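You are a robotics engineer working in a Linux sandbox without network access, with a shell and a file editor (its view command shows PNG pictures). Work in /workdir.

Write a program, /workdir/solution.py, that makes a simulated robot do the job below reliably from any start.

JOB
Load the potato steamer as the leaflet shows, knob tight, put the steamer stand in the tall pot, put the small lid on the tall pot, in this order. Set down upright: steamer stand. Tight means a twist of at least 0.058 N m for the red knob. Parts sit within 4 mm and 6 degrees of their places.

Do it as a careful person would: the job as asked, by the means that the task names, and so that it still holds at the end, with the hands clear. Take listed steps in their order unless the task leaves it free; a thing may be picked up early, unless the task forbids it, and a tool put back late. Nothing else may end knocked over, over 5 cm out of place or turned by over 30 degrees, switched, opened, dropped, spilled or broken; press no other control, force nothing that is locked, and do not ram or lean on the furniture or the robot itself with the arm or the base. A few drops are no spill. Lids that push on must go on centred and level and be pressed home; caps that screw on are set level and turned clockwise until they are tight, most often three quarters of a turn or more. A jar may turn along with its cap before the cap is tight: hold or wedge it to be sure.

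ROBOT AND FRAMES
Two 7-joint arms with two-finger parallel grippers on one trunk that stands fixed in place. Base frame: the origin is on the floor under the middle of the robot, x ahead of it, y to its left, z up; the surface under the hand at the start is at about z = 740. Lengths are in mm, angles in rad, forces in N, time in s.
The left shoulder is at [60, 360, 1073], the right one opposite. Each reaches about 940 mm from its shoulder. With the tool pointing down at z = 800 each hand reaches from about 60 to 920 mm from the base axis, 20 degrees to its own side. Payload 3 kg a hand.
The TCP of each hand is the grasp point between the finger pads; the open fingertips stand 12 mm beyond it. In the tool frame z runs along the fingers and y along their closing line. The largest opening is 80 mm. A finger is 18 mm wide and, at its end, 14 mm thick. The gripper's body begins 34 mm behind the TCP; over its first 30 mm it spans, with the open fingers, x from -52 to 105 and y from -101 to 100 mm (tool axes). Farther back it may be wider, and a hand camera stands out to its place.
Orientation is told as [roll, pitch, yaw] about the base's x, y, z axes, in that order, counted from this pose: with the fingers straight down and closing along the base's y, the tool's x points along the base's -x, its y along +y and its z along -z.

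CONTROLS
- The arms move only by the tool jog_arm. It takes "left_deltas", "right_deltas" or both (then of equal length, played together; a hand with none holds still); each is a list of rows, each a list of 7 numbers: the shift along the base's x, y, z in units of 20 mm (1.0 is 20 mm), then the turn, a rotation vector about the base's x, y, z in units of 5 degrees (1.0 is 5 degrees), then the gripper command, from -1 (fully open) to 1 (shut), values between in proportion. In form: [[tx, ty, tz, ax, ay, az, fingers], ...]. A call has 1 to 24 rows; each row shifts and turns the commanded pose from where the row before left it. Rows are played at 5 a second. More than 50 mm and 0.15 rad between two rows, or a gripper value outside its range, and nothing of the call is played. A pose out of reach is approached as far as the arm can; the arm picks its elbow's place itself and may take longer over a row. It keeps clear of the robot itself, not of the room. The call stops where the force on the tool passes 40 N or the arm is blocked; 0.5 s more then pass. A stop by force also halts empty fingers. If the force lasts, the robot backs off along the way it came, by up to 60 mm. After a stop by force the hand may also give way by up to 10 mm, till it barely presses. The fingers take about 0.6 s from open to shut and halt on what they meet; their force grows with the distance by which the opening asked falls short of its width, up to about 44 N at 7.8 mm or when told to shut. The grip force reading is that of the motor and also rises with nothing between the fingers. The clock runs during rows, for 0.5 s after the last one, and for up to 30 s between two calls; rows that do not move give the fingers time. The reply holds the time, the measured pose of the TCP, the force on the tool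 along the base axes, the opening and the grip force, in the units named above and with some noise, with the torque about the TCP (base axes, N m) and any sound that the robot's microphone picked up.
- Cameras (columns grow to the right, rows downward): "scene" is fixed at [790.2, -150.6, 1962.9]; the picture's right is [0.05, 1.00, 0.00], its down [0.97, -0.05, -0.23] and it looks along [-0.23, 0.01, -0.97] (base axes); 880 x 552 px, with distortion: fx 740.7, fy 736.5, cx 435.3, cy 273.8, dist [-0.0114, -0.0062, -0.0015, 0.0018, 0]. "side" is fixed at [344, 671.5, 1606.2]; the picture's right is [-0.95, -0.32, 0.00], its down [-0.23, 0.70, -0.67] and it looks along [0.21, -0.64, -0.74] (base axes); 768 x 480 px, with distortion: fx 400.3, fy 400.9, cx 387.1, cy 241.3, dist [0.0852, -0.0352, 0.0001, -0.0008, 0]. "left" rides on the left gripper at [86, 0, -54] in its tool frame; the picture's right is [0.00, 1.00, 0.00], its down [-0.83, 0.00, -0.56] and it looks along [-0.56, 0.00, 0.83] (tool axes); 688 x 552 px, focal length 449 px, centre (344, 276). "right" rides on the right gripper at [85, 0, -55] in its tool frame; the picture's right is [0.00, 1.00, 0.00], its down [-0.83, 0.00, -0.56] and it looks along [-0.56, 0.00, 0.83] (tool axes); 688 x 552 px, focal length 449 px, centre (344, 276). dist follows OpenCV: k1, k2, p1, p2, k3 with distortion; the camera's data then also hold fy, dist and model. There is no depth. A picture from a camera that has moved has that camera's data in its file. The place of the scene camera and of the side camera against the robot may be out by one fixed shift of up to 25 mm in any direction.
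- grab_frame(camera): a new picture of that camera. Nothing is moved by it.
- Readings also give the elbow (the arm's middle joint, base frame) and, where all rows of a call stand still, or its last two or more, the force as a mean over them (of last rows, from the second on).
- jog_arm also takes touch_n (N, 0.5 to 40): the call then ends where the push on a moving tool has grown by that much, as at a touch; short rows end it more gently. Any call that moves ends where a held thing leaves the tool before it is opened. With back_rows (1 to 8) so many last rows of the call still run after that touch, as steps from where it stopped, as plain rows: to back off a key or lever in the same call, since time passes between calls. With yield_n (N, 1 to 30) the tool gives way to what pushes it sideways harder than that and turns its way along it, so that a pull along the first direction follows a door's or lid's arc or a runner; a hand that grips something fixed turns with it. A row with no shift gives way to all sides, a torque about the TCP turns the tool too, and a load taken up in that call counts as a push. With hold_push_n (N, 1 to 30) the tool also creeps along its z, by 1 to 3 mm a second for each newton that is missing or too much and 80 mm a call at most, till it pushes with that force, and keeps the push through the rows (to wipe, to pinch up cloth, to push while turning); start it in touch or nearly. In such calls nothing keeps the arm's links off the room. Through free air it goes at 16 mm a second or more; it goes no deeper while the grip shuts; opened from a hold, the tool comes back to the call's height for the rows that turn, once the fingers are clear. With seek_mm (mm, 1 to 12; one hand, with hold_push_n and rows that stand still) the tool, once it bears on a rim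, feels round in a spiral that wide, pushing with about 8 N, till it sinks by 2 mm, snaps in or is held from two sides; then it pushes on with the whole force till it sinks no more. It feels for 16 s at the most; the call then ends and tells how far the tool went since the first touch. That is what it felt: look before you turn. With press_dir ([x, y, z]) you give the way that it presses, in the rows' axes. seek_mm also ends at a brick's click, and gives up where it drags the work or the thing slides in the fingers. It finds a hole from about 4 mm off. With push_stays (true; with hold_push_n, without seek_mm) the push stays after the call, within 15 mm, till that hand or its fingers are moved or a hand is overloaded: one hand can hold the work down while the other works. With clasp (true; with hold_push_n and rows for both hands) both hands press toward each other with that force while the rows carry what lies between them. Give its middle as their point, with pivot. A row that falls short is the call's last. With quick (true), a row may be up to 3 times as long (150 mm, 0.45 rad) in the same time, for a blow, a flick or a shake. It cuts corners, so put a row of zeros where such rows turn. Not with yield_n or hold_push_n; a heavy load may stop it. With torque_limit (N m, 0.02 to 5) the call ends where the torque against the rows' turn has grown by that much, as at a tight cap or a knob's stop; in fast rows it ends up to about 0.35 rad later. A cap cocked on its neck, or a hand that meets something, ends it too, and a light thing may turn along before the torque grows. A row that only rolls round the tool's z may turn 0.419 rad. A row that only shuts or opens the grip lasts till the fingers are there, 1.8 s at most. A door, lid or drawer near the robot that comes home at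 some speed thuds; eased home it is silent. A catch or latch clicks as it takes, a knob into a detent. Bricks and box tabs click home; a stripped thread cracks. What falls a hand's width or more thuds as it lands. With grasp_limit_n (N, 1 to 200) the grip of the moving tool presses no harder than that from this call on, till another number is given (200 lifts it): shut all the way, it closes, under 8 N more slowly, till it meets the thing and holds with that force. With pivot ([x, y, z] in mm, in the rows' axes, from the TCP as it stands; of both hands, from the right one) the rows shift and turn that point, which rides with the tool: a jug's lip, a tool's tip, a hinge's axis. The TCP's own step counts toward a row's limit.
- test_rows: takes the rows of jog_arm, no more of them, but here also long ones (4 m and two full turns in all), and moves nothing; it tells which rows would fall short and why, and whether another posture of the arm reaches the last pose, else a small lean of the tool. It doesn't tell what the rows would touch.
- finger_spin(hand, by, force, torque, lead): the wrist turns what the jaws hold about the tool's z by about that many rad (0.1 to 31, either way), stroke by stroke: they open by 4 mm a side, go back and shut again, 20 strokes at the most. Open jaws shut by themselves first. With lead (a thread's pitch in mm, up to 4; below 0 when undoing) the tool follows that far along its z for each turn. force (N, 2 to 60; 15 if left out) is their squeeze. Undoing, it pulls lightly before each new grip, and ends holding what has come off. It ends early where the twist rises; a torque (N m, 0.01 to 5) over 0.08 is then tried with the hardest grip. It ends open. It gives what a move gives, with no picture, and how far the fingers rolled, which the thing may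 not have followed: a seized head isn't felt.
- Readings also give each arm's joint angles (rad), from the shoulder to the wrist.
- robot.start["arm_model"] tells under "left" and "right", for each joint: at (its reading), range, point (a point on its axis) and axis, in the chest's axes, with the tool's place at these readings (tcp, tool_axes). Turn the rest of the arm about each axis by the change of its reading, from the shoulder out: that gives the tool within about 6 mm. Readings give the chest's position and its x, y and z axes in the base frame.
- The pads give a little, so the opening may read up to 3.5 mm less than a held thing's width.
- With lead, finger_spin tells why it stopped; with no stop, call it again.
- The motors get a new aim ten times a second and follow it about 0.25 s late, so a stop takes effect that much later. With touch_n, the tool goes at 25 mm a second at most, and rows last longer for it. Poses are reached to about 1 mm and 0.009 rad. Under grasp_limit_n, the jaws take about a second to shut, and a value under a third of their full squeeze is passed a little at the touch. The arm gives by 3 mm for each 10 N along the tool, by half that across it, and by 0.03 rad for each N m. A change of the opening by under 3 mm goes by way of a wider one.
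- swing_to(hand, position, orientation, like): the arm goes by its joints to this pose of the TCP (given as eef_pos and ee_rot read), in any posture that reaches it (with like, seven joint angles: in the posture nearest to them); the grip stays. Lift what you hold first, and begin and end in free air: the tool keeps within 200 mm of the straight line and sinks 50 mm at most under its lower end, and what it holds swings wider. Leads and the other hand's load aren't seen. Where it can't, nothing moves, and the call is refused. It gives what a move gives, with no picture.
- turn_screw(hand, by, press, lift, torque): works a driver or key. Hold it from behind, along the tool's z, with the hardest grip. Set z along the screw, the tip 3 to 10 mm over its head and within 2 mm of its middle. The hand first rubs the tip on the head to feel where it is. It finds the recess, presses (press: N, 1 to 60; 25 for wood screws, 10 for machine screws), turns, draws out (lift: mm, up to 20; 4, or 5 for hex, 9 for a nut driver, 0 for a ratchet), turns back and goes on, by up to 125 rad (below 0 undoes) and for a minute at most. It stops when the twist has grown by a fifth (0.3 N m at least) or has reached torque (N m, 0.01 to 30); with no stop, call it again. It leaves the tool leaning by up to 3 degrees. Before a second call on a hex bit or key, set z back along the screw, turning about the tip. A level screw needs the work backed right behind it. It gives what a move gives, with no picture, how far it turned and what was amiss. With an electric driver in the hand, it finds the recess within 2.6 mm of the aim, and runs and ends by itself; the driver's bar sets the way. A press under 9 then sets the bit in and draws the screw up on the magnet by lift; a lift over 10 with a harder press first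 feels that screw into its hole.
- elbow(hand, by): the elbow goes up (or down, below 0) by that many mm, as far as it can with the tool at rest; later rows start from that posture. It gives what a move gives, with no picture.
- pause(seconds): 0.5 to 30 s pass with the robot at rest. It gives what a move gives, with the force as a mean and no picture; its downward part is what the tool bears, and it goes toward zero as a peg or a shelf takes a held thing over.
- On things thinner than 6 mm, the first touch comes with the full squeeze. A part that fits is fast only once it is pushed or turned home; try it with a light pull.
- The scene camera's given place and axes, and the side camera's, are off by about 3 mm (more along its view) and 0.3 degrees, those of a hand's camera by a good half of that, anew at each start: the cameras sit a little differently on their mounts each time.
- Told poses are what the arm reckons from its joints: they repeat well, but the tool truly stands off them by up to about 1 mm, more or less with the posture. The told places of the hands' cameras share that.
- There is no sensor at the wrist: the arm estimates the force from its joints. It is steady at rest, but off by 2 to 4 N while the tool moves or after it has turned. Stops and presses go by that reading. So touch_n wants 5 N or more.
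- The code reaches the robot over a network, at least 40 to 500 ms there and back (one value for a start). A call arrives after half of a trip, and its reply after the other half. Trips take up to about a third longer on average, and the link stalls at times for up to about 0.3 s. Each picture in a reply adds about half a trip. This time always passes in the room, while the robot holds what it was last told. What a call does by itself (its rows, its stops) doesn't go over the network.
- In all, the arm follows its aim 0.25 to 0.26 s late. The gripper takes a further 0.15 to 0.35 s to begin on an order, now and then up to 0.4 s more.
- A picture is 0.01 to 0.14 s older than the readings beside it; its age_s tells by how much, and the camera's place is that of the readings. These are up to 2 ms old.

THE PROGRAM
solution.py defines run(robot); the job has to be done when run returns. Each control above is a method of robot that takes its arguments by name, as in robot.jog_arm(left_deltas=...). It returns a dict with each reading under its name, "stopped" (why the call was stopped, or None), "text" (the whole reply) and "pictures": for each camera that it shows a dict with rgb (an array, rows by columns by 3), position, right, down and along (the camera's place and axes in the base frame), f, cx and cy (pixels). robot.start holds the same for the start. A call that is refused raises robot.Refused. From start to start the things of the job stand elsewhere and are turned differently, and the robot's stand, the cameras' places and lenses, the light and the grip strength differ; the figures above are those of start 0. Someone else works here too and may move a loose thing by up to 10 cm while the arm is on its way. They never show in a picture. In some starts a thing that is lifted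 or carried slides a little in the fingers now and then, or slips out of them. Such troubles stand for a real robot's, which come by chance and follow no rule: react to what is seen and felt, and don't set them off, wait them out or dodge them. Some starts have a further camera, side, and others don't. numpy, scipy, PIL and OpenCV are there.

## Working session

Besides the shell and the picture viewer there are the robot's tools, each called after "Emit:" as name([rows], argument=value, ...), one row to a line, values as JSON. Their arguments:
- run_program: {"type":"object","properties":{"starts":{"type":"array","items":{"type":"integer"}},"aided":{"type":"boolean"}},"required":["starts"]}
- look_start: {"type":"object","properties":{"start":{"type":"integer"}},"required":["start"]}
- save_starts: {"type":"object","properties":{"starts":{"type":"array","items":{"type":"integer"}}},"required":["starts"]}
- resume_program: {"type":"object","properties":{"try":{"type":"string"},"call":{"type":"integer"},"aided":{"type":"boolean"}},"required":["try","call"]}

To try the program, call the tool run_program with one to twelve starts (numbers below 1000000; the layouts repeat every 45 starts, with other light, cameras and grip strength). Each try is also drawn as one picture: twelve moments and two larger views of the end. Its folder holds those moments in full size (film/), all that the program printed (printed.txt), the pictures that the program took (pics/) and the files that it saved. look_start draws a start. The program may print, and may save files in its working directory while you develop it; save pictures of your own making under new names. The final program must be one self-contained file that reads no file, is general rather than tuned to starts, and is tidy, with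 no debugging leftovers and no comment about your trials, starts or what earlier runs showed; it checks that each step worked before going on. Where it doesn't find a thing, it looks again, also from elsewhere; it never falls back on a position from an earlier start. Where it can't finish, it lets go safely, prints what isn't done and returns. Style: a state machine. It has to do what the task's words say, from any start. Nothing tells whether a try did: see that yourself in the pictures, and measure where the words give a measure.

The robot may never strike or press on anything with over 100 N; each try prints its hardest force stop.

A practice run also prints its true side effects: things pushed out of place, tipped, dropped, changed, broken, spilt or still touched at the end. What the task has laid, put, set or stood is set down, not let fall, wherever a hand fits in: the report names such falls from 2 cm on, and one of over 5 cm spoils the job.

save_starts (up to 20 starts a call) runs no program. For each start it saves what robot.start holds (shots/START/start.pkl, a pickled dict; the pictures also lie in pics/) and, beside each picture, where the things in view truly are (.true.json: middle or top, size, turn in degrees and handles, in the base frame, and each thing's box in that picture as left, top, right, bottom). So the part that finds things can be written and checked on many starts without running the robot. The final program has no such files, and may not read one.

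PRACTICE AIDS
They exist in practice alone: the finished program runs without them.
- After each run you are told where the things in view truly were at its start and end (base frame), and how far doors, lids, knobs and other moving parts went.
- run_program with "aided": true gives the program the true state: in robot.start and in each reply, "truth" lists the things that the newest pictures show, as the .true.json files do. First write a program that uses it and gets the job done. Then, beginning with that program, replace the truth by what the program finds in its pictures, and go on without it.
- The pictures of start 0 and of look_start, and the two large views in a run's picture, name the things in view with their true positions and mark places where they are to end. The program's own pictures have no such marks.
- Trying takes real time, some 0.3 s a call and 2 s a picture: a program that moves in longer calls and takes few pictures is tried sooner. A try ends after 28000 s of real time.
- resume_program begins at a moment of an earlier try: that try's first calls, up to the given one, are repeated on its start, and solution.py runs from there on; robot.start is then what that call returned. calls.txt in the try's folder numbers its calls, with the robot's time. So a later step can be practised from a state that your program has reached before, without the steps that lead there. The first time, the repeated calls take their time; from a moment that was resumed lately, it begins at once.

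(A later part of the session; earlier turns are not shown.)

```bash
cd /workdir && sed -n 1,345p dev/p4_job.py
```

```text
# --------------------------------------------------------------------- the job

PARK = {"left": np.array([370.0, 560, 1200, 0, 0, 30]), "right": np.array([390.0, -345, 1300, 0, 0, 0])}
# Lookouts: how far short of the leaflet, y of the left and of the right hand, tilt.
LOOKOUTS = [(290, 370, -100, 28), (290, 90, -350, 28), (150, 90, -350, 18), (150, 370, -110, 18),
            (260, 230, -230, 28), (130, 240, -220, 22), (330, 480, 0, 30), (200, 0, -360, 30)]
LEAST_LOOKOUTS, LOOKOUT_Z = 4, 1130.0
PLATE_CARRY_Z, LID_CARRY_Z, STAND_CARRY_Z = 1000.0, 1020.0, 1105.0
HUB_GRIP = HUB_TOP - 4.0
ROD_ROOM = 97.0
FIRST_CUP_YAW = 180.0
POTATO_DEPTH, POTATO_OPENING, POTATO_FORCE, NUDGE_FORCE = 7.5, 50.0, 25.0, 8.0
POTATO_TILTS = (0, 15, -15, -22, 25, 35)
KNOB_DEPTH, KNOB_OPENING = 6.0, 46.0
KNOB_SEARCH = [(0, 0), (-1.8, 0), (1.8, 0), (-0.9, 1.6), (0.9, -1.6), (0.9, 1.6), (-0.9, -1.6),
               (-3.6, 0), (3.6, 0), (-2.7, 1.6), (2.7, -1.6), (2.7, 1.6), (-2.7, -1.6)]
STROKE_ROWS, STROKE_STEP = 12, 23.5
PLACE_TOLERANCE = 2.8
MOST_SETBACKS, MOST_STEPS = 5, 200


class State(Enum):
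    """Each state is run by the method of Job that has its name."""
    SURVEY = "look over the table"
    CALIBRATE = "true up the cameras"
    INSPECT_STAND = "check what is on the stand"
    TAKE_PLATE = "take a plate"
    THREAD_PLATE = "put the plate on the rod"
    TAKE_POTATO = "take a potato"
    SEAT_POTATO = "put the potato in a cup"
    CENTRE_POTATO = "shift a potato to the middle of its cup"
    FREE_KNOB = "move the knob to where it can be gripped from above"
    TAKE_KNOB = "take the knob"
    SET_KNOB = "set the knob on the rod"
    TIGHTEN_KNOB = "tighten the knob"
    TAKE_STAND = "take the stand"
    LOWER_STAND = "put the stand in the pot"
    INSPECT_POT = "check the stand in the pot"
    TAKE_LID = "take the lid"
    SET_LID = "put the lid on the pot"
    INSPECT_LID = "check the lid on the pot"
    RECOVER = "put back what is held and rise"
    FINISH = "take the hands away"


def first_of(sightings, name):
    if not sightings:
        raise Setback(f"the {name} is not where it was expected")
    return sightings[0]


@lru_cache(maxsize=128)
def all_in(view, find, z):
    """What a finder makes out anywhere in a picture, on one level."""
    return find(view, view.on_level(view.centre, z), 420)


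def distinct(sightings, spacing):
    """The best sighting of each thing; first those that the most pictures agree on."""
    kept = []
    for thing in sorted(sightings, key=lambda thing: -thing.score):
        same = [other for other in kept if apart(thing.place, other.place) <= spacing]
        if not same:
            kept.append(replace(thing))
        elif apart(thing.place, same[0].place) < 12:
            same[0].score += thing.score
    return sorted(kept, key=lambda thing: -thing.score)


def drum(foot, radius, heights, axes=np.eye(3)):
    """Points that span a cylinder."""
    return np.vstack([foot + (radius * heading(np.arange(0, 360, 15)) + height * UP) @ axes.T for height in heights])


class Job:
    def __init__(self, robot):
        self.robot = robot
        self.scene = Scene()
        self.arms = Arms(robot, self.scene)
        self.hand = "left"
        self.plan = None
        self.held = None
        self.failed_plans, self.free_places = [], []
        self.stray = None
        self.wood = {}
        self.calibrated = False
        self.knob_turned = 0.0
        self.knob_set = self.knob_tight = self.stand_in_pot = self.lid_on = False
        self.setbacks, self.touch_ups = Counter(), Counter()

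    def run(self):
        state = State.SURVEY
        for _ in range(MOST_STEPS):
            if state is State.FINISH or self.setbacks[self.progress()] > MOST_SETBACKS:
                break
            state = self.step(state)
        if state is not State.FINISH:
            self.step(State.RECOVER)
        self.step(State.FINISH)

    def step(self, state):
        try:
            return getattr(self, state.name.lower())()
        except (Setback, self.robot.Refused) as trouble:
            print(f"Could not {state.value}: {trouble}.")
            self.setbacks[self.progress()] += 1
            self.failed_plans += [self.plan] if self.plan else []
            return State.RECOVER

    def potatoes_left(self):
        return len(CUP_ANGLES) * (TIERS - self.scene.tiers) + len(self.scene.empty_cups)

    def progress(self):
        return self.scene.tiers, self.potatoes_left(), self.knob_tight, self.stand_in_pot

    def may_touch_up(self):
        """A thing that is a little off its place is set right twice at the most."""
        self.touch_ups[self.progress()] += 1
        return self.touch_ups[self.progress()] <= 2

    # ------------------------------------------------------------ shared moves

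    def plan_transfer(self, source, target, tilts, hands=HANDS, **turning):
        starts = {hand: self.arms.pose(hand) for hand in hands}
        return plan_transfer(source, target, tilts, starts, self.failed_plans, **turning)

    def park(self, hand):
        if abs(self.arms.pose(hand) - PARK[hand]).max() > 20:
            self.arms.travel(hand, PARK[hand])

    def use(self, hand):
        """Work with this hand from now on, with the other one out of its way."""
        self.hand = hand
        self.park(HANDS[hand == "left"])

    def look_at(self, point, distance, yaw=None):
        yaw = self.arms.pose(self.hand)[5] if yaw is None else yaw
        self.arms.travel(self.hand, plan_look(self.hand, yaw, point, distance, self.scene.posts()))
        return self.arms.look(self.hand)

    def approach(self, plan, hover):
        self.plan = plan
        self.use(plan.hand)
        self.arms.opening[self.hand] = plan.opening
        self.arms.travel(self.hand, raised(plan.take, hover))

    def take(self, thing, name, plan_for, find, hover, width, force=200.0):
        """Go over a thing, look at it again from close by, and grip it."""
        plan = plan_for(thing)
        for _ in range(4):
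            if plan.cost >= BARRED:
                raise Setback(f"the hand does not fit at the {name}")
            self.approach(plan, hover)
            vars(thing).update(vars(first_of(find(self.arms.look(self.hand), thing.place, 20), name)))
            before, plan = plan, plan_for(thing)
            if plan.cost < BARRED and plan.hand == before.hand and np.allclose(plan.take[3:], before.take[3:]):
                break
        else:
            raise Setback(f"the looks at the {name} disagree")
        self.plan = plan
        self.arms.move({self.hand: [raised(plan.take, 40), raised(plan.take, 22)]})
        self.arms.feel(self.hand, plan.take, stride=5)
        if self.arms.pose(self.hand)[2] > plan.take[2] + 2.5:
            raise Setback(f"the fingers met something beside the {name}")
        self.arms.grip(self.hand, width, force)
        pose = self.arms.pose(self.hand)
        self.held = thing.seen_from(pose[:3], tool_axes(pose))

    def lower(self, pose, slow_from, beyond, force=8.0):
        """Bring the held thing down to a pose, slowly at the end. Gives the height left over."""
        self.arms.move({self.hand: [raised(pose, slow_from + 15), raised(pose, slow_from)]})
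        self.arms.feel(self.hand, raised(pose, -beyond), force)
        return self.arms.pose(self.hand)[2] - pose[2]

    def let_go(self, height=TRAVEL_Z):
        self.arms.let_go(self.hand, self.plan.opening, height)

    def on_ground(self, find, middle):
        """Wraps a finder of small things so that it also tells their height and the rims round them."""
        def find_with_ground(view, near, reach):
            things = find(view, near, reach)
            for thing in things:
                ground, thing.rims = read_ground(view, thing.place, self.wood[self.hand])
                thing.place = view.on_level(view.pixel(thing.place), ground + middle)
            return things
        return find_with_ground

    def confirm_stand(self, view):
        """Make sure that the stand is where it was, and note how it stands now."""
        scene = self.scene
        seen = first_of(find_stand(view, scene.stand.place, 12, scene.tiers), "stand")
        twist = wrap(seen.yaw - scene.stand.yaw, 120)
        if scene.empty_cups and abs(twist) > 15:
            raise Setback("the stand has turned")
        scene.stand = replace(seen, axes=turn("z", scene.stand.yaw + twist))

    # ----------------------------------------------------------------- looking

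    def survey(self):
        scene, views = self.scene, []
        for count, (short, left_y, right_y, tilt) in enumerate(LOOKOUTS, 1):
            self.arms.opening = dict.fromkeys(HANDS, WIDE_OPEN)
            goals = {hand: pose_at((np.clip(scene.back - short, 400, 670), y, LOOKOUT_Z), tilt, 0)
                     for hand, y in zip(HANDS, (left_y, right_y))}
            self.arms.move({hand: plan_way(hand, self.arms.pose(hand), goal, TRAVEL_Z, scene.posts())
                            for hand, goal in goals.items()})
            for hand in HANDS:
                self.arms.straighten(hand)
                view = self.arms.look(hand)
                if hand not in self.wood:
                    self.wood[hand] = wood_warmth(view)
                    self.arms.camera_error[hand] = calibrate_on_pads([view])
                    view.correct(self.arms.camera_error[hand])
                views.append(view)
            if count >= LEAST_LOOKOUTS or not self.calibrated:
                missing = self.take_stock(views)
            if count >= LEAST_LOOKOUTS and not missing:
                break
        if {"stand", "pot", "lid"} & set(missing):
            raise Setback("not found: " + ", ".join(missing))
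        if not self.calibrated:
            return State.CALIBRATE
        if self.stand_in_pot:
            return State.TAKE_LID
        return State.INSPECT_POT if scene.stand.place[2] > TABLE_Z + 4 else State.INSPECT_STAND

    def take_stock(self, views):
        """Note where the things are in these pictures. Gives the names of those that are missing."""
        scene = self.scene

        def everywhere(find, z, spacing):
            return distinct([thing for view in views for thing in all_in(view, find, z)], spacing)

        def best(things):
            return things[0] if things else None

        lid_on_pot = self.stand_in_pot and best(everywhere(find_lid, TABLE_Z + POT_TOP - LID_SINK, 100))
        scene.lid = lid_on_pot or best(everywhere(find_lid, TABLE_Z, 100))
        if not lid_on_pot:
            scene.pot = best(everywhere(find_pot, TABLE_Z, 100))
        stand_found = self.stand_in_pot or self.recognise_stand(views, everywhere)
        scene.plates, scene.potatoes, scene.knob = [], [], None
        if stand_found and scene.tiers < TIERS:
            scene.plates = [plate for plate in everywhere(find_plates, TABLE_Z + TRAY_FLOOR, 100)
                            if all(apart(plate.place, thing.place) > 70 for thing in (scene.stand, scene.lid) if thing)]
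        scene.widen()
        if stand_found and self.potatoes_left():
            scene.potatoes = [potato for potato in everywhere(find_potatoes, TABLE_Z + 2 + POTATO_MIDDLE, 24)
                              if potato.place[0] < scene.back + 60 and not self.behind_stand(potato)]
        if stand_found and not self.knob_set:
            scene.knob = best(everywhere(find_knobs, TABLE_Z + 2 + KNOB_MIDDLE, 24))
        scene.widen()
        found = {"stand": stand_found, "pot": scene.pot, "lid": scene.lid, "knob": scene.knob or self.knob_set,
                 "plates": len(scene.plates) >= TIERS - scene.tiers, "potatoes": len(scene.potatoes) >= self.potatoes_left()}
        return [name for name, there in found.items() if not there]

    def recognise_stand(self, views, everywhere):
        """Find the stand near its last place or in the pot, with a plate more or less than thought."""
        scene = self.scene
        options = [(stand, 0) for stand in everywhere(find_bare_stand, TABLE_Z, 100)] if scene.tiers <= 1 else []
        if scene.stand and not options:
            places = [at_height(scene.stand.place, TABLE_Z)]
            if self.knob_tight and scene.pot:
                places = [place for place in places if apart(place, scene.pot.place) > POT_RADIUS]
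                places.append(at_height(scene.pot.place, TABLE_Z + POT_FLOOR))
            counts = [tiers for tiers in range(1, TIERS + 1) if abs(tiers - scene.tiers) <= (not self.knob_set)]
            options = [(stand, tiers) for view, place, tiers in product(views, places, counts)
                       for stand in find_stand(view, place, 130, tiers, 0.5)]
        if options:
            scene.stand, tiers = max(options, key=lambda option: option[0].score)
            if tiers != scene.tiers:
                scene.empty_cups = list(CUP_ANGLES) if tiers > scene.tiers else []
                scene.tiers = tiers
        return bool(options)

    def behind_stand(self, thing):
        """Whether the line of sight to a sighting passes through the plates on the stand."""
        stand, sight = self.scene.stand, thing.eye - thing.place
        heights = stand.place[2] + tier_foot(np.arange(self.scene.tiers) + 1) + CUP_SEAT
        return any(apart(thing.place + sight * (z - thing.place[2]) / sight[2], stand.place) < PLATE_RADIUS for z in heights)

    def calibrate(self):
        """Looks at the stand from opposite sides tell how each camera is turned on its mount."""
        looks = []
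        for hand, yaw in (("right", 0), ("left", -135), ("left", 45)):
            self.use(hand)
            view = self.look_at(self.scene.stand.place, 340, yaw)
            self.confirm_stand(view)
            looks.append((HANDS.index(hand), view, view.pixel(self.scene.stand.place)))
        errors = np.array([self.arms.camera_error[hand] for hand in HANDS])

        def misfit(x):
            errors[:, 3:5] = x[2:].reshape(2, 2)
            misses = []
            for index, view, pixel in looks:
                view.correct(errors[index])
                misses.append(view.on_level(pixel, TABLE_Z)[:2] - x[:2])
            return np.r_[np.ravel(misses), x[2:] / 10]

        fit = least_squares(misfit, np.r_[self.scene.stand.place[:2], np.zeros(4)])
        if abs(misfit(fit.x)).max() > 1.5:
            raise Setback("the stand moved between the looks")
        self.arms.camera_error = dict(zip(HANDS, errors))
        self.scene.stand.place = at_height(fit.x, TABLE_Z)
        self.calibrated = True
        return State.TAKE_PLATE

    def inspect_stand(self):
        """Look down on the stand, and choose the next step of the leaflet from what is there."""
        scene = self.scene
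        self.use(self.hand)
        top = scene.stand.place + max(tier_foot(scene.tiers) + PLATE_DISC, 0) * UP
        view = self.look_at(top, TRAVEL_Z + 95 - top[2])
        scene.stand = first_of(find_stand(view, scene.stand.place, 30, scene.tiers, 0.55), "stand")
        cups = dict(zip(CUP_ANGLES, read_cups(view, scene.stand, scene.tiers) if scene.tiers else []))
        expected, scene.empty_cups = scene.empty_cups, [angle for angle, (_, potato) in cups.items() if not potato]
        if len(scene.empty_cups) > len(expected):
            raise Setback("a potato is not in its cup")
        for angle, (seat, potato) in cups.items():
            if potato and apart(potato.place, seat) > PLACE_TOLERANCE and self.may_touch_up():
                self.stray = angle, potato
                return State.CENTRE_POTATO
        if self.better_knob_place():
            return State.FREE_KNOB
        if scene.empty_cups:
            return State.TAKE_POTATO
        if scene.tiers < TIERS:
            return State.TAKE_PLATE
        if not self.knob_set:
            return State.TAKE_KNOB
        return State.TAKE_STAND if self.knob_tight else State.TIGHTEN_KNOB

    # ------------------------------------------------------------------ plates

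    def plan_plate(self, plate):
        """The hand leans far over, so that the rod can pass it; the cups end over those below."""
        scene = self.scene
        source = Spot(plate.place + HUB_GRIP * plate.axes[:, 2], 0, 50, scene.posts(plate))
        target = Spot(scene.stand.place + (tier_foot(scene.tiers + 1) + HUB_GRIP) * UP, 0, 50, scene.posts(scene.stand))
        twist = wrap((scene.stand.yaw if scene.tiers else FIRST_CUP_YAW) - plate.yaw, 120)
        return self.plan_transfer(source, target, (45, 42), twist=twist, period=120)

    def take_plate(self):
        scene = self.scene
        scene.plates.sort(key=lambda plate: self.plan_plate(plate).cost + apart(plate.place, scene.stand.place) / 100)
```

```bash
cd /workdir && sed -n 345,690p dev/p4_job.py
```

```text
        scene.plates.sort(key=lambda plate: self.plan_plate(plate).cost + apart(plate.place, scene.stand.place) / 100)
        plate = first_of(scene.plates, "plate")
        self.take(plate, "plate", self.plan_plate, lambda *where: find_plates(*where, least=0.4), 140, HUB_WIDTH)
        self.held.place[1] -= (self.held.place + HUB_GRIP * self.held.axes[:, 2])[1]
        scene.plates = [other for other in scene.plates if other is not plate]
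        if plate.slant < 2:
            self.free_places += list(plate.place + 25 * heading(np.arange(0, 360, 90)))
        return State.THREAD_PLATE

    def measure_held_plate(self, view):
        """Note how the plate lies in the fingers, which it may have slid or swung in."""
        fits = []
        for swing, slide in product((0, -5, 5), (0, -4)):
            guess = Thing(turn("y", swing) @ (self.held.place + slide * self.held.axes[:, 2]), 0, turn("y", swing) @ self.held.axes)
            fits.append(fit_rings(view, PLATE_RINGS + HUB_RINGS, guess.carried_by(view.tcp, view.tool), 10, 10, (14, 7, 4, 2)))
        plate = max(fits, key=lambda fit: fit.score)
        if plate.score < 0.2:
            raise Setback("the plate does not show in the fingers as it should")
        self.held = plate.seen_from(view.tcp, view.tool)
        view.hide(drum(plate.place, PLATE_RADIUS + 1, [PLATE_DISC], plate.axes))

    def thread_plate(self):
        scene, arms, hand = self.scene, self.arms, self.hand
        for _ in range(3):
            lookout = pose_at(at_height(scene.stand.place, 1130), 12, self.plan.leave[5], CAMERA_PLACE)
            arms.travel(hand, within_reach(hand, lookout), PLATE_CARRY_Z)
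            view = arms.look(hand)
            self.measure_held_plate(view)
            self.confirm_stand(view)
            yaw = self.held.carried_by(UP, tool_axes(self.plan.leave)).yaw
            if scene.tiers:
                yaw += wrap(scene.stand.yaw - yaw, 120)
            foot = tier_foot(scene.tiers + 1)
            seated = self.held.pose_to_be(scene.stand.place + foot * UP, yaw, self.plan.leave[5])
            short = max(scene.stand.place[2] + ROD_TOP - ROD_ROOM - seated[2], -2)
            arms.move({hand: [raised(seated, ROD_TOP - foot + 50), raised(seated, ROD_TOP - foot + 12)]})
            arms.move({hand: [raised(seated, ROD_TOP - foot + 5)]})
            arms.feel(hand, raised(seated, short), stride=5)
            if arms.pose(hand)[2] < seated[2] + max(short, 0) + 3:
                self.let_go()
                scene.tiers += 1
                scene.empty_cups = list(CUP_ANGLES)
                return State.INSPECT_STAND
            arms.move({hand: [at_z(arms.pose(hand), TRAVEL_Z)]}, 10)
        raise Setback("the plate does not go down the rod")

    # ---------------------------------------------------------------- potatoes

    def cup_spot(self, angle):
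        """The potato is let go a little over its seat, so that the fingertips stay off the plate."""
        scene = self.scene
        foot = scene.stand.place + tier_foot(scene.tiers) * UP
        seat = foot + (CUP_SEAT + 0.5) * UP + CUP_CIRCLE * heading(scene.stand.yaw + angle)
        return Spot(seat, POTATO_DEPTH, POTATO_OPENING, scene.posts(), floor=foot[2] + PLATE_DISC + 1)

    def potato_spot(self, potato, tiers=None):
        return Spot(potato.place, POTATO_DEPTH, POTATO_OPENING, self.scene.posts(potato, tiers=tiers), potato.rims)

    def plan_potato(self, potato):
        plans = [self.plan_transfer(self.potato_spot(potato), self.cup_spot(angle), POTATO_TILTS)
                 for angle in self.scene.empty_cups]
        return min(plans, key=lambda plan: plan.cost)

    def take_potato(self):
        """Those that a tall stack would make hard to reach go first."""
        def ease_later(potato):
            spot = self.potato_spot(potato, TIERS)
            return -min(spot.costs(hand, tilt, YAWS).min() for hand, tilt in product(HANDS, POTATO_TILTS))

        scene = self.scene
        potatoes = sorted(scene.potatoes[:self.potatoes_left()], key=ease_later)
        easiest = first_of(potatoes[::-1], "potato")
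        potato = next((potato for potato in potatoes if self.plan_potato(potato).cost < 8), easiest)
        self.take(potato, "potato", self.plan_potato, self.on_ground(find_potatoes, POTATO_MIDDLE), 70,
                  2 * POTATO_RADIUS, POTATO_FORCE)
        scene.potatoes = [other for other in scene.potatoes if other is not potato]
        return State.SEAT_POTATO

    def seat_potato(self):
        scene, leave = self.scene, self.plan.leave
        angle = min(scene.empty_cups, key=lambda angle: apart(self.cup_spot(angle).point, leave))
        self.arms.travel(self.hand, at_z(leave, max(TRAVEL_Z, leave[2] + 120)))
        view = self.arms.look(self.hand)
        view.hide(drum(view.tcp, 19, (-10, 20), view.tool))
        self.confirm_stand(view)
        pose = self.cup_spot(angle).pose(*leave[4:])
        self.arms.move({self.hand: [at_z(pose, TRAVEL_Z - 20), raised(pose, 30)]})
        if self.lower(pose, 12, 0) > 5:
            raise Setback("the potato met something over its cup")
        self.let_go()
        scene.empty_cups.remove(angle)
        return State.INSPECT_STAND

    def centre_potato(self):
        angle, potato = self.stray
        cup = self.cup_spot(angle)
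        plan = self.plan_transfer(replace(cup, point=at_height(potato.place, cup.point[2])), cup, POTATO_TILTS, period=1000)
        if plan.cost < BARRED:
            self.approach(plan, 30)
            if self.lower(plan.take, 15, 0) < 3:
                self.arms.grip(self.hand, 2 * POTATO_RADIUS, NUDGE_FORCE)
                self.arms.move({self.hand: [plan.leave]}, 1.5)
            self.let_go()
        return State.INSPECT_STAND

    # -------------------------------------------------------------------- knob

    def knob_spot(self, knob, tiers=None):
        return Spot(knob.place, KNOB_DEPTH, KNOB_OPENING, self.scene.posts(knob, tiers=tiers), knob.rims)

    def rod_spot(self, stand_place, height):
        """The knob's place on the rod, that high over where it is tight."""
        middle = stand_place + (tier_foot(TIERS + 1) + height + KNOB_MIDDLE) * UP
        return Spot(middle, KNOB_DEPTH, KNOB_OPENING, self.scene.posts(self.scene.stand, self.scene.pot))

    def plan_knob(self, knob):
        return self.plan_transfer(self.knob_spot(knob, TIERS), self.rod_spot(self.scene.stand.place, KNOB_TRAVEL), (0,))

    def better_knob_place(self):
        """Where a plate has made room for a knob that is hard to grip from above, if anywhere."""
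        cost = self.plan_knob(self.scene.knob).cost if self.scene.knob and self.free_places else 0
        if cost < 4:
            return None
        aside = min((Thing(place + KNOB_MIDDLE * UP) for place in self.free_places), key=lambda knob: self.plan_knob(knob).cost)
        return aside if self.plan_knob(aside).cost < cost - 2 else None

    def free_knob(self):
        aside = self.better_knob_place()

        def plan_for(knob):
            return self.plan_transfer(self.knob_spot(knob), self.knob_spot(aside), (0, 12, -12, -22, 22, 32))

        self.take(self.scene.knob, "knob", plan_for, self.on_ground(find_knobs, KNOB_MIDDLE), 70, KNOB_WIDTH)
        self.arms.travel(self.hand, raised(self.plan.leave, 60))
        self.lower(self.plan.leave, 15, 5)
        self.let_go()
        self.scene.knob = aside
        return State.INSPECT_STAND

    def take_knob(self):
        if not self.scene.knob:
            raise Setback("the knob is not to be seen")
        self.take(self.scene.knob, "knob", self.plan_knob, self.on_ground(find_knobs, KNOB_MIDDLE), 70, KNOB_WIDTH)
        self.scene.knob = None
        return State.SET_KNOB

    def stroke_yaw(self):
        """The yaw from which the wrist has a whole clockwise stroke before it."""
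        return bearing(self.hand, self.scene.stand.place) + SIDE[self.hand] * SPIN_MIDDLE + STROKE_ROWS * STROKE_STEP / 2

    def knob_height(self, view):
        """Height of the middle of the knob that is between the upright fingers."""
        sightings = [knob for depth in (6, 12, 0) for knob in find_knobs(view, view.tcp - depth * UP, 25)]
        sight = first_of(sightings, "knob").place - view.eye
        outline = view.eye[2] + sight[2] * apart(view.tcp, view.eye) / np.linalg.norm(sight[:2])
        return outline + KNOB_MIDDLE - KNOB_OUTLINE_MIDDLE

    def set_knob(self):
        """Set the knob down, and hop round a little while it lands on the rod's top."""
        scene, arms, hand = self.scene, self.arms, self.hand
        yaw = self.stroke_yaw()
        arms.travel(hand, raised(self.rod_spot(scene.stand.place, KNOB_TRAVEL).pose(0, yaw), 70))
        view = arms.look(hand)
        depth = view.tcp[2] - self.knob_height(view)
        view.hide(drum(view.tcp, 17, (-8, depth + KNOB_MIDDLE), view.tool))
        self.confirm_stand(view)
        for aside in KNOB_SEARCH:
            pose = pose_at(self.rod_spot(scene.stand.place, KNOB_TRAVEL).point, 0, yaw, (*aside, depth))
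            arms.move({hand: [raised(pose, 18)]})
            arms.move({hand: [raised(pose, 12)]})
            if not arms.feel(hand, raised(pose, -7), 6, 2):
                break
            if abs(arms.pose(hand)[2] - pose[2]) < 3.5:
                self.knob_set, self.knob_turned = True, 0.0
                return State.TIGHTEN_KNOB
        raise Setback("the knob does not go onto the rod")

    def turn_knob(self, rows, step):
        """Turn clockwise, and follow the thread down."""
        row = self.arms.row(self.hand, (0, 0, -THREAD_PITCH * step / 360), (0, 0, -step))
        self.arms.play({self.hand: [row] * rows})
        self.knob_turned += rows * step

    def grip_knob_anew(self):
        arms, hand = self.arms, self.hand
        arms.let_go(hand, KNOB_OPENING)
        here = arms.pose(hand)
        height = max(KNOB_TRAVEL - THREAD_PITCH * self.knob_turned / 360, 0)
        change = self.rod_spot(at_height(here, TABLE_Z), height - 2).pose(0, self.stroke_yaw()) - here
        arms.play({hand: [arms.row(hand, change[:3] / 13, (0, 0, change[5] / 13))] * 13})
        arms.grip(hand, KNOB_WIDTH)

    def tighten_knob(self):
        """Run the knob down, then turn on while pressing the stand to the table, until that has to give."""
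        scene, arms = self.scene, self.arms
        if not arms.held_width[self.hand]:
            spot = self.rod_spot(scene.stand.place, KNOB_TRAVEL)
            self.plan = self.plan_transfer(spot, spot, (0,))
            self.use(self.plan.hand)
            arms.opening[self.hand] = KNOB_OPENING
            arms.travel(self.hand, spot.pose(0, self.stroke_yaw()))
            self.grip_knob_anew()
        while self.knob_turned + STROKE_ROWS * STROKE_STEP < 360 * (KNOB_TRAVEL - 0.4) / THREAD_PITCH:
            self.turn_knob(STROKE_ROWS, STROKE_STEP)
            self.grip_knob_anew()
        for _ in range(5):
            arms.play({self.hand: [arms.row(self.hand, (0, 0, -1.0))] * 2})
            self.confirm_stand(arms.look(self.hand))
            for _ in range(5):
                yaw = scene.stand.yaw
                self.turn_knob(6, 9)
                view = arms.look(self.hand)
                self.confirm_stand(view)
                if yaw - scene.stand.yaw > 35:
                    if self.knob_height(view) > self.rod_spot(scene.stand.place, 3).point[2]:
                        raise Setback("the knob jams before it is down")
                    self.let_go()
                    self.knob_tight = True
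                    return State.INSPECT_STAND
            self.grip_knob_anew()
        raise Setback("the knob does not get tight")

    # ----------------------------------------------------------- stand and lid

    def pot_spot(self):
        return self.rod_spot(at_height(self.scene.pot.place, TABLE_Z + POT_FLOOR), -3)

    def plan_stand(self, stand):
        return self.plan_transfer(self.rod_spot(stand.place, -3), self.pot_spot(), (0, 8, -8, 16, -16, -22), ["right"])

    def take_stand(self):
        scene = self.scene
        self.use("right")
        view = self.look_at(scene.pot.place + POT_TOP * UP, 270, 0)
        scene.pot = first_of(find_pot(view, scene.pot.place, 20), "pot")
        self.take(scene.stand, "stand", self.plan_stand, lambda *where: find_stand(*where, TIERS), 80, KNOB_WIDTH)
        return State.LOWER_STAND

    def lower_stand(self):
        scene, arms = self.scene, self.arms
        if apart(scene.stand.place, scene.pot.place) > POT_RADIUS:
            arms.travel("right", at_z(self.plan.leave, STAND_CARRY_Z), STAND_CARRY_Z, 20)
            self.watch_pot()
            pose = self.pot_spot().pose(*self.plan.leave[4:])
            arms.move({"right": [at_z(pose, STAND_CARRY_Z - 10)]})
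        else:
            pose = self.plan.leave
            arms.move({"right": [raised(self.plan.take, 8), raised(pose, 8)]}, 4)
        arms.feel("right", raised(pose, -5), 10, 5)
        if arms.pose("right")[2] > pose[2] + 15:
            raise Setback("the stand met something on its way into the pot")
        self.let_go()
        scene.stand.place = at_height(scene.pot.place, TABLE_Z + POT_FLOOR)
        return State.INSPECT_POT

    def watch_pot(self):
        """The load hides the pot from the hand that bears it, so the other hand looks."""
        scene, arms = self.scene, self.arms
        rim = scene.pot.place + POT_TOP * UP
        arms.travel("left", pose_at(rim, -12, -75, CAMERA_PLACE + 600 * CAMERA_AXES[2]))
        view = arms.look("left")
        self.park("left")
        view.hide(drum(arms.pose("right")[:3], PLATE_RADIUS, (-135, 0)))
        first_of(find_pot(view, scene.pot.place, 8), "pot")

    def inspect_pot(self):
        scene = self.scene
        self.use("right")
        view = self.look_at(scene.pot.place + POT_TOP * UP, 270, 0)
        scene.pot = first_of(find_pot(view, scene.pot.place, 20), "pot")
        scene.stand = first_of(find_stand(view, at_height(scene.pot.place, TABLE_Z + POT_FLOOR), 22, TIERS), "stand")
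        if (apart(scene.stand.place, scene.pot.place) > PLACE_TOLERANCE or scene.stand.slant > 5) and self.may_touch_up():
            return State.TAKE_STAND
        self.stand_in_pot = True
        return State.TAKE_LID

    def lid_spot(self, foot):
        return Spot(foot + LID_KNOB_MIDDLE * UP, 3, 62, self.scene.posts(self.scene.lid))

    def lid_seat(self):
        return at_height(self.scene.pot.place, TABLE_Z + POT_TOP - LID_SINK)

    def plan_lid(self, lid):
        source = self.lid_spot(lid.place + LID_KNOB_MIDDLE * (lid.axes[:, 2] - UP))
        return self.plan_transfer(source, self.lid_spot(self.lid_seat()), (0, 10, -10, 20, -20), ["right"])

    def take_lid(self):
        self.take(self.scene.lid, "lid", self.plan_lid, find_lid, 130, LID_KNOB_WIDTH)
        return State.SET_LID

    def set_lid(self):
        scene, arms = self.scene, self.arms
        arms.travel("right", raised(self.plan.leave, 100), LID_CARRY_Z, 30)
        view = arms.look("right")
        view.hide(drum(view.tcp, 22, (-8, 28), view.tool))
        scene.pot = first_of(find_pot(view, scene.pot.place, 12), "pot")
        if self.lower(self.lid_spot(self.lid_seat()).pose(*self.plan.leave[4:]), 20, 5) > 15:
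            raise Setback("the lid met something over the pot")
        self.let_go(LID_CARRY_Z)
        scene.lid.place = self.lid_seat()
        return State.INSPECT_LID

    def inspect_lid(self):
        scene = self.scene
        view = self.look_at(scene.pot.place + POT_TOP * UP, 270, 0)
        scene.lid = first_of(find_lid(view, self.lid_seat(), 30), "lid")
        if (np.linalg.norm(scene.lid.place - self.lid_seat()) > PLACE_TOLERANCE or scene.lid.slant > 3) and self.may_touch_up():
            return State.TAKE_LID
        self.lid_on = True
        return State.FINISH

    # ------------------------------------------------------------------ ending

    def recover(self):
        arms, hand = self.arms, self.hand
        if arms.held_width[hand] and self.knob_tight == self.knob_set:
            height = max(PLATE_CARRY_Z, STAND_CARRY_Z * self.knob_tight)
            arms.travel(hand, raised(self.plan.take, 60), height, 25)
            self.lower(self.plan.take, 40, 3)
        here = arms.pose(hand)
        arms.let_go(hand, max(arms.opening[hand], min(arms.gap(hand) + 18, WIDE_OPEN)), max(TRAVEL_Z, min(here[2] + 60, LID_CARRY_Z)))
        self.park(hand)
        return State.SURVEY

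    def finish(self):
        undone = {f"{TIERS - self.scene.tiers} plate(s) not on the stand": self.scene.tiers < TIERS,
                  f"{self.potatoes_left()} potato(es) not loaded": self.potatoes_left(),
                  "knob not tight": not self.knob_tight, "stand not in the pot": not self.stand_in_pot,
                  "lid not on the pot": not self.lid_on}
        left = [text for text, so in undone.items() if so]
        print("Not done: " + ", ".join(left) + "." if left else "The steamer is loaded and in the pot, and the lid is on.")
        for hand in HANDS:
            self.park(hand)


def run(robot):
    Job(robot).run()
```

```bash
cd /workdir && cat dev/p2_vision.py
```

```text
# ---------------------------------------------------------------------- seeing


def sample(image, pixels):
    """Bilinear values of an image at an array of (column, row)."""
    grid = np.asarray(pixels, np.float32)
    flat = grid.reshape(-1, grid.shape[-2] if grid.ndim > 1 else 1, 2)
    values = cv2.remap(image, flat, None, cv2.INTER_LINEAR, borderMode=cv2.BORDER_REPLICATE)
    return values.reshape(grid.shape[:-1] + image.shape[2:])


@dataclass(eq=False)
class Thing:
    """A sighting: the middle of a thing's foot (of a potato or knob: its middle)."""
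    place: np.ndarray
    score: float = 0.0
    axes: np.ndarray = field(default_factory=lambda: np.eye(3))
    eye: np.ndarray = None
    rims: np.ndarray = ()

    @property
    def yaw(self):
        return np.degrees(np.arctan2(self.axes[1, 0], self.axes[0, 0]))

    @property
    def slant(self):
        return np.degrees(np.arccos(np.clip(self.axes[2, 2], -1, 1)))

    def seen_from(self, tcp, tool):
        """The same thing in the tool's axes."""
        return Thing((self.place - tcp) @ tool, self.score, tool.T @ self.axes)

    def carried_by(self, tcp, tool):
        """A thing given in the tool's axes, back in the base frame."""
        return Thing(tcp + tool @ self.place, self.score, tool @ self.axes)

    def pose_to_be(self, place, yaw, hand_yaw):
        """The pose, near that yaw of the hand, that holds this thing level at a place and yaw."""
        tool = turn("z", yaw) @ self.axes.T
        angles = Rotation.from_matrix(tool * (-1, 1, -1)).as_euler("xyz", degrees=True)
        return np.r_[place - tool @ self.place, angles[:2], hand_yaw + wrap(angles[2] - hand_yaw)]


class View:
    """A picture of a hand camera, with the camera's mounting error taken out."""

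    def __init__(self, picture, gap, error):
        self.rgb = np.asarray(picture["rgb"], np.float32)
        self.log = np.log(cv2.GaussianBlur(self.rgb, (0, 0), 0.7) + 10)
        self.focal = picture["f"]
        self.centre = np.array([picture["cx"], picture["cy"]]) - 0.5
        self.told_axes = np.array([picture[k] for k in ("right", "down", "along")], float)
        self.tool = self.told_axes.T @ CAMERA_AXES
        self.told_eye = np.array(picture["position"], float)
        self.tcp = self.told_eye - self.tool @ CAMERA_PLACE
        self.gap = gap
        self.correct(error)
        self.free = np.zeros(self.rgb.shape[:2], np.float32)
        self.free[2:-2, 2:-2] = 1
        for side in (-1, 1):
            self.hide([self.tcp + self.tool @ (x, side * (gap / 2 + y), z)
                       for x in (-10, 10) for y, z in ((-1.5, 12.5), (16, 12.5), (-1.5, -6), (30, -30), (0, -30))])

    def correct(self, error):
        """error: a shift (mm) and a turn about the TCP (mrad), both in the camera's axes."""
        twist = Rotation.from_rotvec(error[3:] @ self.told_axes / 1000).as_matrix()
        self.axes = self.told_axes @ twist.T
        self.eye = self.tcp + twist @ (self.told_eye - self.tcp + error[:3] @ self.told_axes)

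    def hide(self, points):
        """Leave out the part of the picture that these points span."""
        cv2.fillConvexPoly(self.free, cv2.convexHull(self.pixel(points).astype(np.int32)), 0)

    def pixel(self, points):
        local = (np.asarray(points, float) - self.eye) @ self.axes.T
        return self.centre + self.focal * local[..., :2] / np.maximum(local[..., 2:], 10)

    def ray(self, pixels):
        flat = (np.asarray(pixels, float) - self.centre) / self.focal
        return unit(flat @ self.axes[:2] + self.axes[2])

    def on_level(self, pixels, z):
        ray = self.ray(pixels)
        return self.eye + ray * (z - self.eye[2]) / np.minimum(ray[..., 2:], -0.01)

    def sees(self, points):
        return sample(self.free, self.pixel(points)) > 0.99

    def plan(self, centre, reach, step):
        """The picture laid on the level plane through centre: points, colours, validity."""
        offsets = np.arange(-reach, reach + step / 2, step)
        grid = np.stack(np.meshgrid(offsets, offsets, [0.0], indexing="ij"), -1)[:, :, 0] + centre
        pixels = self.pixel(grid)
        blur = 0.4 * step * self.focal / np.linalg.norm(centre - self.eye)
        return grid, sample(cv2.GaussianBlur(self.log, (0, 0), blur), pixels), sample(self.free, pixels) > 0.99

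    def nearest_edges(self, image, pixels, normals, reach, rising=False):
        """Offset along each normal to the strongest edge within reach, and its strength."""
        steps = np.arange(-reach - 1, reach + 1.01, 0.25)
        profile = sample(image, pixels[:, None] + steps[:, None] * normals[:, None])
        change = profile[:, 8:] - profile[:, :-8]
        strength = np.maximum(change, 0) if rising else np.linalg.norm(change, axis=-1)
        steps = steps[4:-4]
        best = np.argmax(strength * np.exp(-0.3 * (steps / reach) ** 2), axis=1)
        return steps[best], strength[np.arange(len(best)), best]


def calibrate_on_pads(views):
    """The camera's shift and roll on its mount, from where the finger pads show."""
    along = np.linspace(0, 1, 12)[:, None, None]
    points = (PAD_EDGES[:, 0] * (1 - along) + PAD_EDGES[:, 1] * along).reshape(-1, 3)
    ahead = np.tile(unit(PAD_EDGES[:, 1] - PAD_EDGES[:, 0]), (len(along), 1))

    def outline(view, x):
        view.correct(np.array([*x[:3], 0, 0, x[3]]))
        pixels, normals = [], []
        for side in (1, -1):
            a, b = (view.pixel(view.tcp + (p - (0, view.gap / 2, 0)) * (1, side, 1) @ view.tool.T)
                    for p in (points, points + ahead))
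            pixels.append(a)
            normals.append(side * unit(b - a)[:, ::-1] * (1, -1))
        return np.vstack(pixels), np.vstack(normals)

    def contrast(x):
        pixels, normals = outline(views[0], x)
        return np.tanh(2 * (sample(grey, pixels + 3 * normals) - sample(grey, pixels - 3 * normals))).mean()

    grey = np.mean([view.log.mean(axis=2) for view in views], axis=0)
    span = np.arange(-6, 6.1, 0.75)
    x = max((np.array([a, b, c, 0]) for a in span for b in span for c in (-6, -4, -2, 0, 2, 4, 6)), key=contrast)
    for reach in (5, 3, 2):
        pixels, normals = outline(views[0], x)
        offset, strength = views[0].nearest_edges(grey, pixels, normals, reach, rising=True)
        weight = strength / (strength + 0.15)

        def misfit(x):
            moved = ((outline(views[0], x)[0] - pixels) * normals).sum(axis=1)
            return np.r_[(moved - offset) * weight, x / 3]

        x = least_squares(misfit, x, loss="cauchy", f_scale=0.7).x
    return np.array([*x[:3], 0, 0, x[3]])


class RingSearch:
    """How well circles on one level follow the edges of a picture, for each centre."""

    def __init__(self, view, centre, reach, step=1.5):
        self.step = step
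        self.grid, self.colour, valid = view.plan(centre, reach + 100, step)
        self.valid = cv2.erode(valid.astype(np.float32), np.ones((3, 3), np.uint8))
        self.inside = apart(self.grid, centre) <= reach
        slope = (cv2.Sobel(self.colour, cv2.CV_32F, 0, 1) + 1j * cv2.Sobel(self.colour, cv2.CV_32F, 1, 0)) / 8
        self.edges = self.valid * (slope ** 2).mean(axis=2) / ((abs(slope) ** 2).mean(axis=2) + 0.02 ** 2)

    def offsets(self, radius):
        count = int(radius / self.step) + 3
        span = np.arange(-count, count + 1) * self.step
        return span[:, None] + 1j * span[None, :]

    @staticmethod
    def sweep(image, kernel):
        return cv2.filter2D(image.astype(np.float32), -1, kernel.astype(np.float32), borderType=cv2.BORDER_CONSTANT)

    def ring(self, radius):
        offsets = self.offsets(radius)
        band = np.exp(-0.5 * ((abs(offsets) - radius) / (0.6 * self.step)) ** 2)
        band /= band.sum()
        phase = 2 * np.angle(offsets)
        match = self.sweep(self.edges.real, band * np.cos(phase)) + self.sweep(self.edges.imag, band * np.sin(phase))
        return match / np.maximum(self.sweep(self.valid, band), 0.65)

    def peaks(self, score, least, spacing):
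        """Indices of the local maxima of a score, the best first."""
        score = np.where(self.inside, score, -1)
        top = (score == ndimage.maximum_filter(score, int(spacing / self.step))) & (score > least)
        return sorted(zip(*np.nonzero(top)), key=lambda index: -score[index])


def fit_rings(view, rings, thing, height_play=2.0, slant_play=1.0, reaches=(4, 2.5, 1.5)):
    """Refine the pose of a thing so that its circles lie on the edges of the picture."""
    points, ahead = [], []
    for x, y, z, radius in rings:
        angles = np.linspace(0, 360, int(20 + 1.5 * radius), endpoint=False)
        points.append((x, y, z) + radius * heading(angles))
        ahead.append(points[-1] + 0.1 * heading(angles + 90))
    points, ahead = np.vstack(points), np.vstack(ahead)
    play = np.array([30, 30, height_play, slant_play, slant_play, 10])

    def pose(x):
        return thing.place + x[:3], Rotation.from_rotvec(x[3:], degrees=True).as_matrix() @ thing.axes

    def project(x, local):
        place, axes = pose(x)
        return view.pixel(place + local @ axes.T)

    x = np.zeros(6)
    for reach in reaches:
        pixels = project(x, points)
        normals = unit(project(x, ahead) - pixels)[:, ::-1] * (1, -1)
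        offset, strength = view.nearest_edges(view.log, pixels, normals, reach)
        shown = sample(view.free, pixels) > 0.99
        weight = shown * strength / (strength + 0.1)

        def misfit(x):
            miss = ((project(x, points) - pixels) * normals).sum(axis=1) - offset
            return np.r_[0.5 * weight * miss / (1 + (2 * miss / reach) ** 2) ** 0.4, x / play]

        x = least_squares(misfit, x).x
    miss = ((project(x, points) - pixels) * normals).sum(axis=1) - offset
    score = (weight * (abs(miss) < 1)).sum() / max(shown.sum(), len(points) / 2)
    place, axes = pose(x)
    return Thing(place, score, axes, view.eye)


def ring_colour(view, centre, radii):
    """Median log colour on level circles round a point."""
    points = centre + np.multiply.outer(radii, heading(np.arange(0, 360, 10))).reshape(-1, 3)
    shown = view.sees(points)
    return np.median(sample(view.log, view.pixel(points[shown] if shown.any() else points)), axis=0)


def warmth(log_colour):
    return log_colour[..., 0] - log_colour[..., 2]


def redness(log_colour):
    return log_colour[..., 0] - 1.4 * log_colour[..., 1] + 0.4 * log_colour[..., 2]


def find_plates(view, near, reach, least=0.5, play=3.0):
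    """Plates that stand, hub up, with their foot at about the height of near."""
    search = RingSearch(view, near + PLATE_DISC * UP, reach)
    cups = search.ring(CUP_RADIUS)
    best, best_yaw = np.full(cups.shape, -9.0, np.float32), np.zeros(cups.shape)
    for yaw in np.arange(0, 120, 2.5):
        shifts = np.rint(CUP_CIRCLE * heading(yaw + CUP_ANGLES)[:, :2] / search.step).astype(int)
        total = sum(np.roll(cups, tuple(-shift), (0, 1)) for shift in shifts)
        best_yaw[total > best] = yaw
        best = np.maximum(best, total)
    score = 0.4 * search.ring(PLATE_RADIUS) + 0.2 * best
    plates = []
    for index in search.peaks(score, least, 160):
        guess = Thing(search.grid[index] - PLATE_DISC * UP, axes=turn("z", best_yaw[index]))
        plate = fit_rings(view, PLATE_RINGS + HUB_RINGS, guess, play, play)
        plates.append(replace(plate, score=score[index]))
    return plates


def find_bare_stand(view, near, reach):
    """The stand without plates: a plain metal disc on the wood."""
    _, _, height, radius = STAND_RINGS[0]
    search = RingSearch(view, at_height(near, TABLE_Z + height), reach)
    score = search.ring(radius)
    found = []
    for index in search.peaks(score, 0.55, 80):
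        centre = search.grid[index]
        inside, outside = ring_colour(view, centre, [35, 50]), ring_colour(view, centre, [66, 72])
        if warmth(outside) - warmth(inside) > 0.2:
            stand = fit_rings(view, STAND_RINGS, Thing(centre - height * UP), 0.7, 0.1)
            found.append(replace(stand, score=score[index]))
    return found


def find_stand(view, near, reach, tiers, least=0.4):
    """The stand with so many plates on it; it has the yaw of its top plate."""
    if not tiers:
        return find_bare_stand(view, near, reach)
    top = near + tier_foot(tiers) * UP
    return [replace(plate, place=at_height(plate.place, near[2]))
            for plate in find_plates(view, top, reach, least, 0.7) if abs(plate.place[2] - top[2]) < 7]


def find_pot(view, near, reach):
    """The open pot: a bright rim round a dark inside. Its yaw is that of the handles."""
    (_, _, height, outer), (_, _, _, inner) = POT_RINGS
    search = RingSearch(view, at_height(near, TABLE_Z + height), reach)
    score = (search.ring(outer) + search.ring(inner)) / 2
    found = []
    for index in search.peaks(score, 0.5, 120):
        centre = search.grid[index]
        rim, inside = ring_colour(view, centre, [(outer + inner) / 2]), ring_colour(view, centre, [78, 84])
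        if rim.mean() - inside.mean() > 0.5:
            pot = fit_rings(view, POT_RINGS, Thing(centre - height * UP), 0.7, 0.1, (2.5, 2, 1.5))
            yaws = np.arange(0, 180, 5.0)
            bars = pot.place + HANDLE_HEIGHT * UP + HANDLE_REACH * heading(yaws[:, None] + (-10, 0, 10, 170, 180, 190))
            yaw = yaws[np.argmax(redness(sample(view.log, view.pixel(bars))).mean(axis=1))]
            found.append(replace(pot, score=score[index], axes=turn("z", yaw)))
    return found


def find_lid(view, near, reach):
    """The lid, with its foot at about the height of near: a steel band round a red knob."""
    (_, _, height, outer), (_, _, inner_height, inner) = LID_RINGS
    search = RingSearch(view, near + height * UP, reach)
    score = (search.ring(outer) + RingSearch(view, near + inner_height * UP, reach).ring(inner)) / 2
    found = []
    for index in search.peaks(score, 0.35, 120):
        foot = search.grid[index] - height * UP
        if redness(ring_colour(view, foot + LID_KNOB_MIDDLE * UP, [5, 12])) > 0.35:
            lid = fit_rings(view, LID_RINGS, Thing(foot), 3.0, 2.0)
            found.append(replace(lid, score=score[index]))
    return found


def find_knobs(view, near, reach):
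    """Round red patches of the knob's size, with their middle at the height of near."""
    red = cv2.morphologyEx((redness(view.log) > 0.35).astype(np.uint8), cv2.MORPH_CLOSE, np.ones((5, 5), np.uint8))
    found = []
    for contour in cv2.findContours(red, cv2.RETR_EXTERNAL, cv2.CHAIN_APPROX_NONE)[0]:
        hull = cv2.convexHull(contour)
        if cv2.contourArea(contour) < max(150, 0.8 * cv2.contourArea(hull)):
            continue
        rays = view.ray(hull[:, 0])
        sight = unit(rays.mean(axis=0))
        across = sight_axes(sight)
        flat = (rays / (rays @ sight)[:, None] @ across.T).astype(np.float32) * 1000
        moments = cv2.moments(flat)
        middle = sight + np.array([moments["m10"], moments["m01"]]) / moments["m00"] / 1000 @ across
        place = view.on_level(view.pixel(view.eye + 100 * middle), near[2])
        width = 2 * np.sqrt(moments["m00"] / np.pi) * np.linalg.norm(place - view.eye) / 1000
        roundness = moments["m00"] / (np.pi * cv2.minEnclosingCircle(flat)[1] ** 2)
        if abs(width - KNOB_WIDTH - 1.5) < 4.5 and roundness > 0.7 and apart(place, near) <= reach:
            found.append(Thing(place, roundness, eye=view.eye))
    return sorted(found, key=lambda knob: -knob.score)


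def sight_axes(sight):
    """Two unit vectors across a line of sight (or across each of many)."""
    first = unit(np.cross(sight, (0.6, 0.8, 0.0)))
    return np.stack([first, np.cross(sight, first)], axis=-2)


def yellowness(view):
    smooth = cv2.GaussianBlur(view.rgb, (0, 0), 1.0)
    return np.log(np.maximum(0.3 * smooth[..., 0] + 0.7 * smooth[..., 1] - smooth[..., 2], 0) + 15)


def fit_potato(view, guess, yellow):
    """Fit an ellipse to a potato's outline. Gives its middle, at the distance of the guess."""
    angles = np.radians(np.arange(0, 360, 7.5))
    shape = np.stack([np.cos(angles), np.sin(angles), np.ones_like(angles), np.cos(2 * angles), np.sin(2 * angles)], 1)
    spokes = shape[:, :2] @ sight_axes(unit(guess - view.eye))
    stiffness = np.diag([0.05, 0.05, 0.7, 0.7, 0.7])
    x = np.zeros(5)
    for reach in (3.5, 2.5, 1.5):
        middle = guess + x[:2] @ spokes[[0, len(angles) // 4]]
        points = middle + (POTATO_RADIUS + shape[:, 2:] @ x[2:])[:, None] * spokes
        pixels = view.pixel(points)
        inward = view.pixel(points - spokes) - pixels
        scale = np.linalg.norm(inward, axis=1)
        offset, strength = view.nearest_edges(yellow, pixels, unit(inward), np.ceil(reach * scale.mean()), rising=True)
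        shown = sample(view.free, pixels) > 0.99
        wanted = shape @ x - offset / scale
        for _ in range(4):
            weight = shown * strength / (strength + 0.08) / np.hypot(1, 2 * (wanted - shape @ x) / reach)
            x = np.linalg.lstsq(np.vstack([shape * weight[:, None], stiffness]),
                                np.r_[wanted * weight, np.zeros(5)], rcond=None)[0]
    agree = shown * strength / (strength + 0.04) * (abs(wanted - shape @ x) < 0.8)
    plausible = abs(x[2]) < 2.6 and np.hypot(x[3], x[4]) < 2.6
    score = plausible * agree.sum() / max(shown.sum(), len(angles) / 3)
    return Thing(guess + x[:2] @ spokes[[0, len(angles) // 4]], score, eye=view.eye)


def find_potatoes(view, near, reach):
    """Round patches, yellower than all round them, with their middle at the height of near."""
    yellow = yellowness(view)
    grid, _, valid = view.plan(near, reach, 2.5)
    across = sight_axes(unit(grid - view.eye))
    pixels = view.pixel(grid)
    first, second = (view.pixel(grid + across[..., k, :]) - pixels for k in (0, 1))
    soft = cv2.GaussianBlur(yellow, (0, 0), view.focal / np.linalg.norm(near - view.eye))
    drops = []
    for angle in np.radians(np.arange(0, 360, 22.5)):
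        spoke = np.cos(angle) * first + np.sin(angle) * second
        outside = np.minimum(sample(soft, pixels + 16 * spoke), sample(soft, pixels + 19 * spoke))
        drops.append(np.tanh(3 * (sample(soft, pixels + 11 * spoke) - outside)))
    score = np.where(valid & (apart(grid, near) <= reach), np.sort(drops, axis=0)[:12].mean(axis=0), -1)
    found = []
    for index in zip(*np.nonzero((score == ndimage.maximum_filter(score, 13)) & (score > 0.15))):
        potato = fit_potato(view, grid[index], yellow)
        potato.place = view.on_level(view.pixel(potato.place), near[2])
        colour = ring_colour(view, potato.place, [3, 6, 9])
        if potato.score > 0.62 and colour[1] - colour[2] > 0.3 and redness(colour) < 0.25:
            found.append(potato)
    return sorted(found, key=lambda potato: -potato.score)


def read_cups(view, stand, tiers):
    """For each cup of the top plate: its seat, and the potato in it or None."""
    foot = stand.place + tier_foot(tiers) * UP
    metal = ring_colour(view, foot + PLATE_DISC * UP, [PLATE_RADIUS - 4])
    yellow = yellowness(view)
    cups = []
    for seat in foot + CUP_SEAT * UP + CUP_CIRCLE * heading(stand.yaw + CUP_ANGLES):
        potato = None
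        if warmth(ring_colour(view, seat, [4, 8, 11])) - warmth(metal) > 0.4:
            potato = fit_potato(view, fit_potato(view, seat, yellow).place, yellow)
            potato.place = view.on_level(view.pixel(potato.place), seat[2])
        cups.append((seat, potato))
    return cups


def wood_warmth(view):
    """The warmth of colour that parts the wooden table from the trays."""
    levels = (np.clip(warmth(view.log), -0.2, 1.2) * 150 + 30).astype(np.uint8)
    return cv2.threshold(levels, 0, 1, cv2.THRESH_OTSU)[0] / 150 - 0.2


def read_ground(view, middle, wood):
    """Height of the ground under a small thing, and posts round it where a tray's rim may be."""
    grid, colour, valid = view.plan(at_height(middle, TABLE_Z + TRAY_RIM), 60, 3.0)
    aside = np.linalg.norm(np.cross(unit(grid - view.eye), middle - view.eye), axis=-1)
    tray = warmth(colour) < wood
    valid &= aside > POTATO_RADIUS + 3
    close = valid & (aside < POTATO_RADIUS + 8)
    on_tray = 2 * (tray & close).sum() > close.sum()
    other = ndimage.binary_opening(valid & (tray != on_tray))
    rim = grid[other & ~ndimage.binary_erosion(other) & (apart(grid, middle) < 52)]
    return TABLE_Z + on_tray * TRAY_FLOOR, [(x, y, 5 if on_tray else 2, z, 0) for x, y, z in rim]
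```

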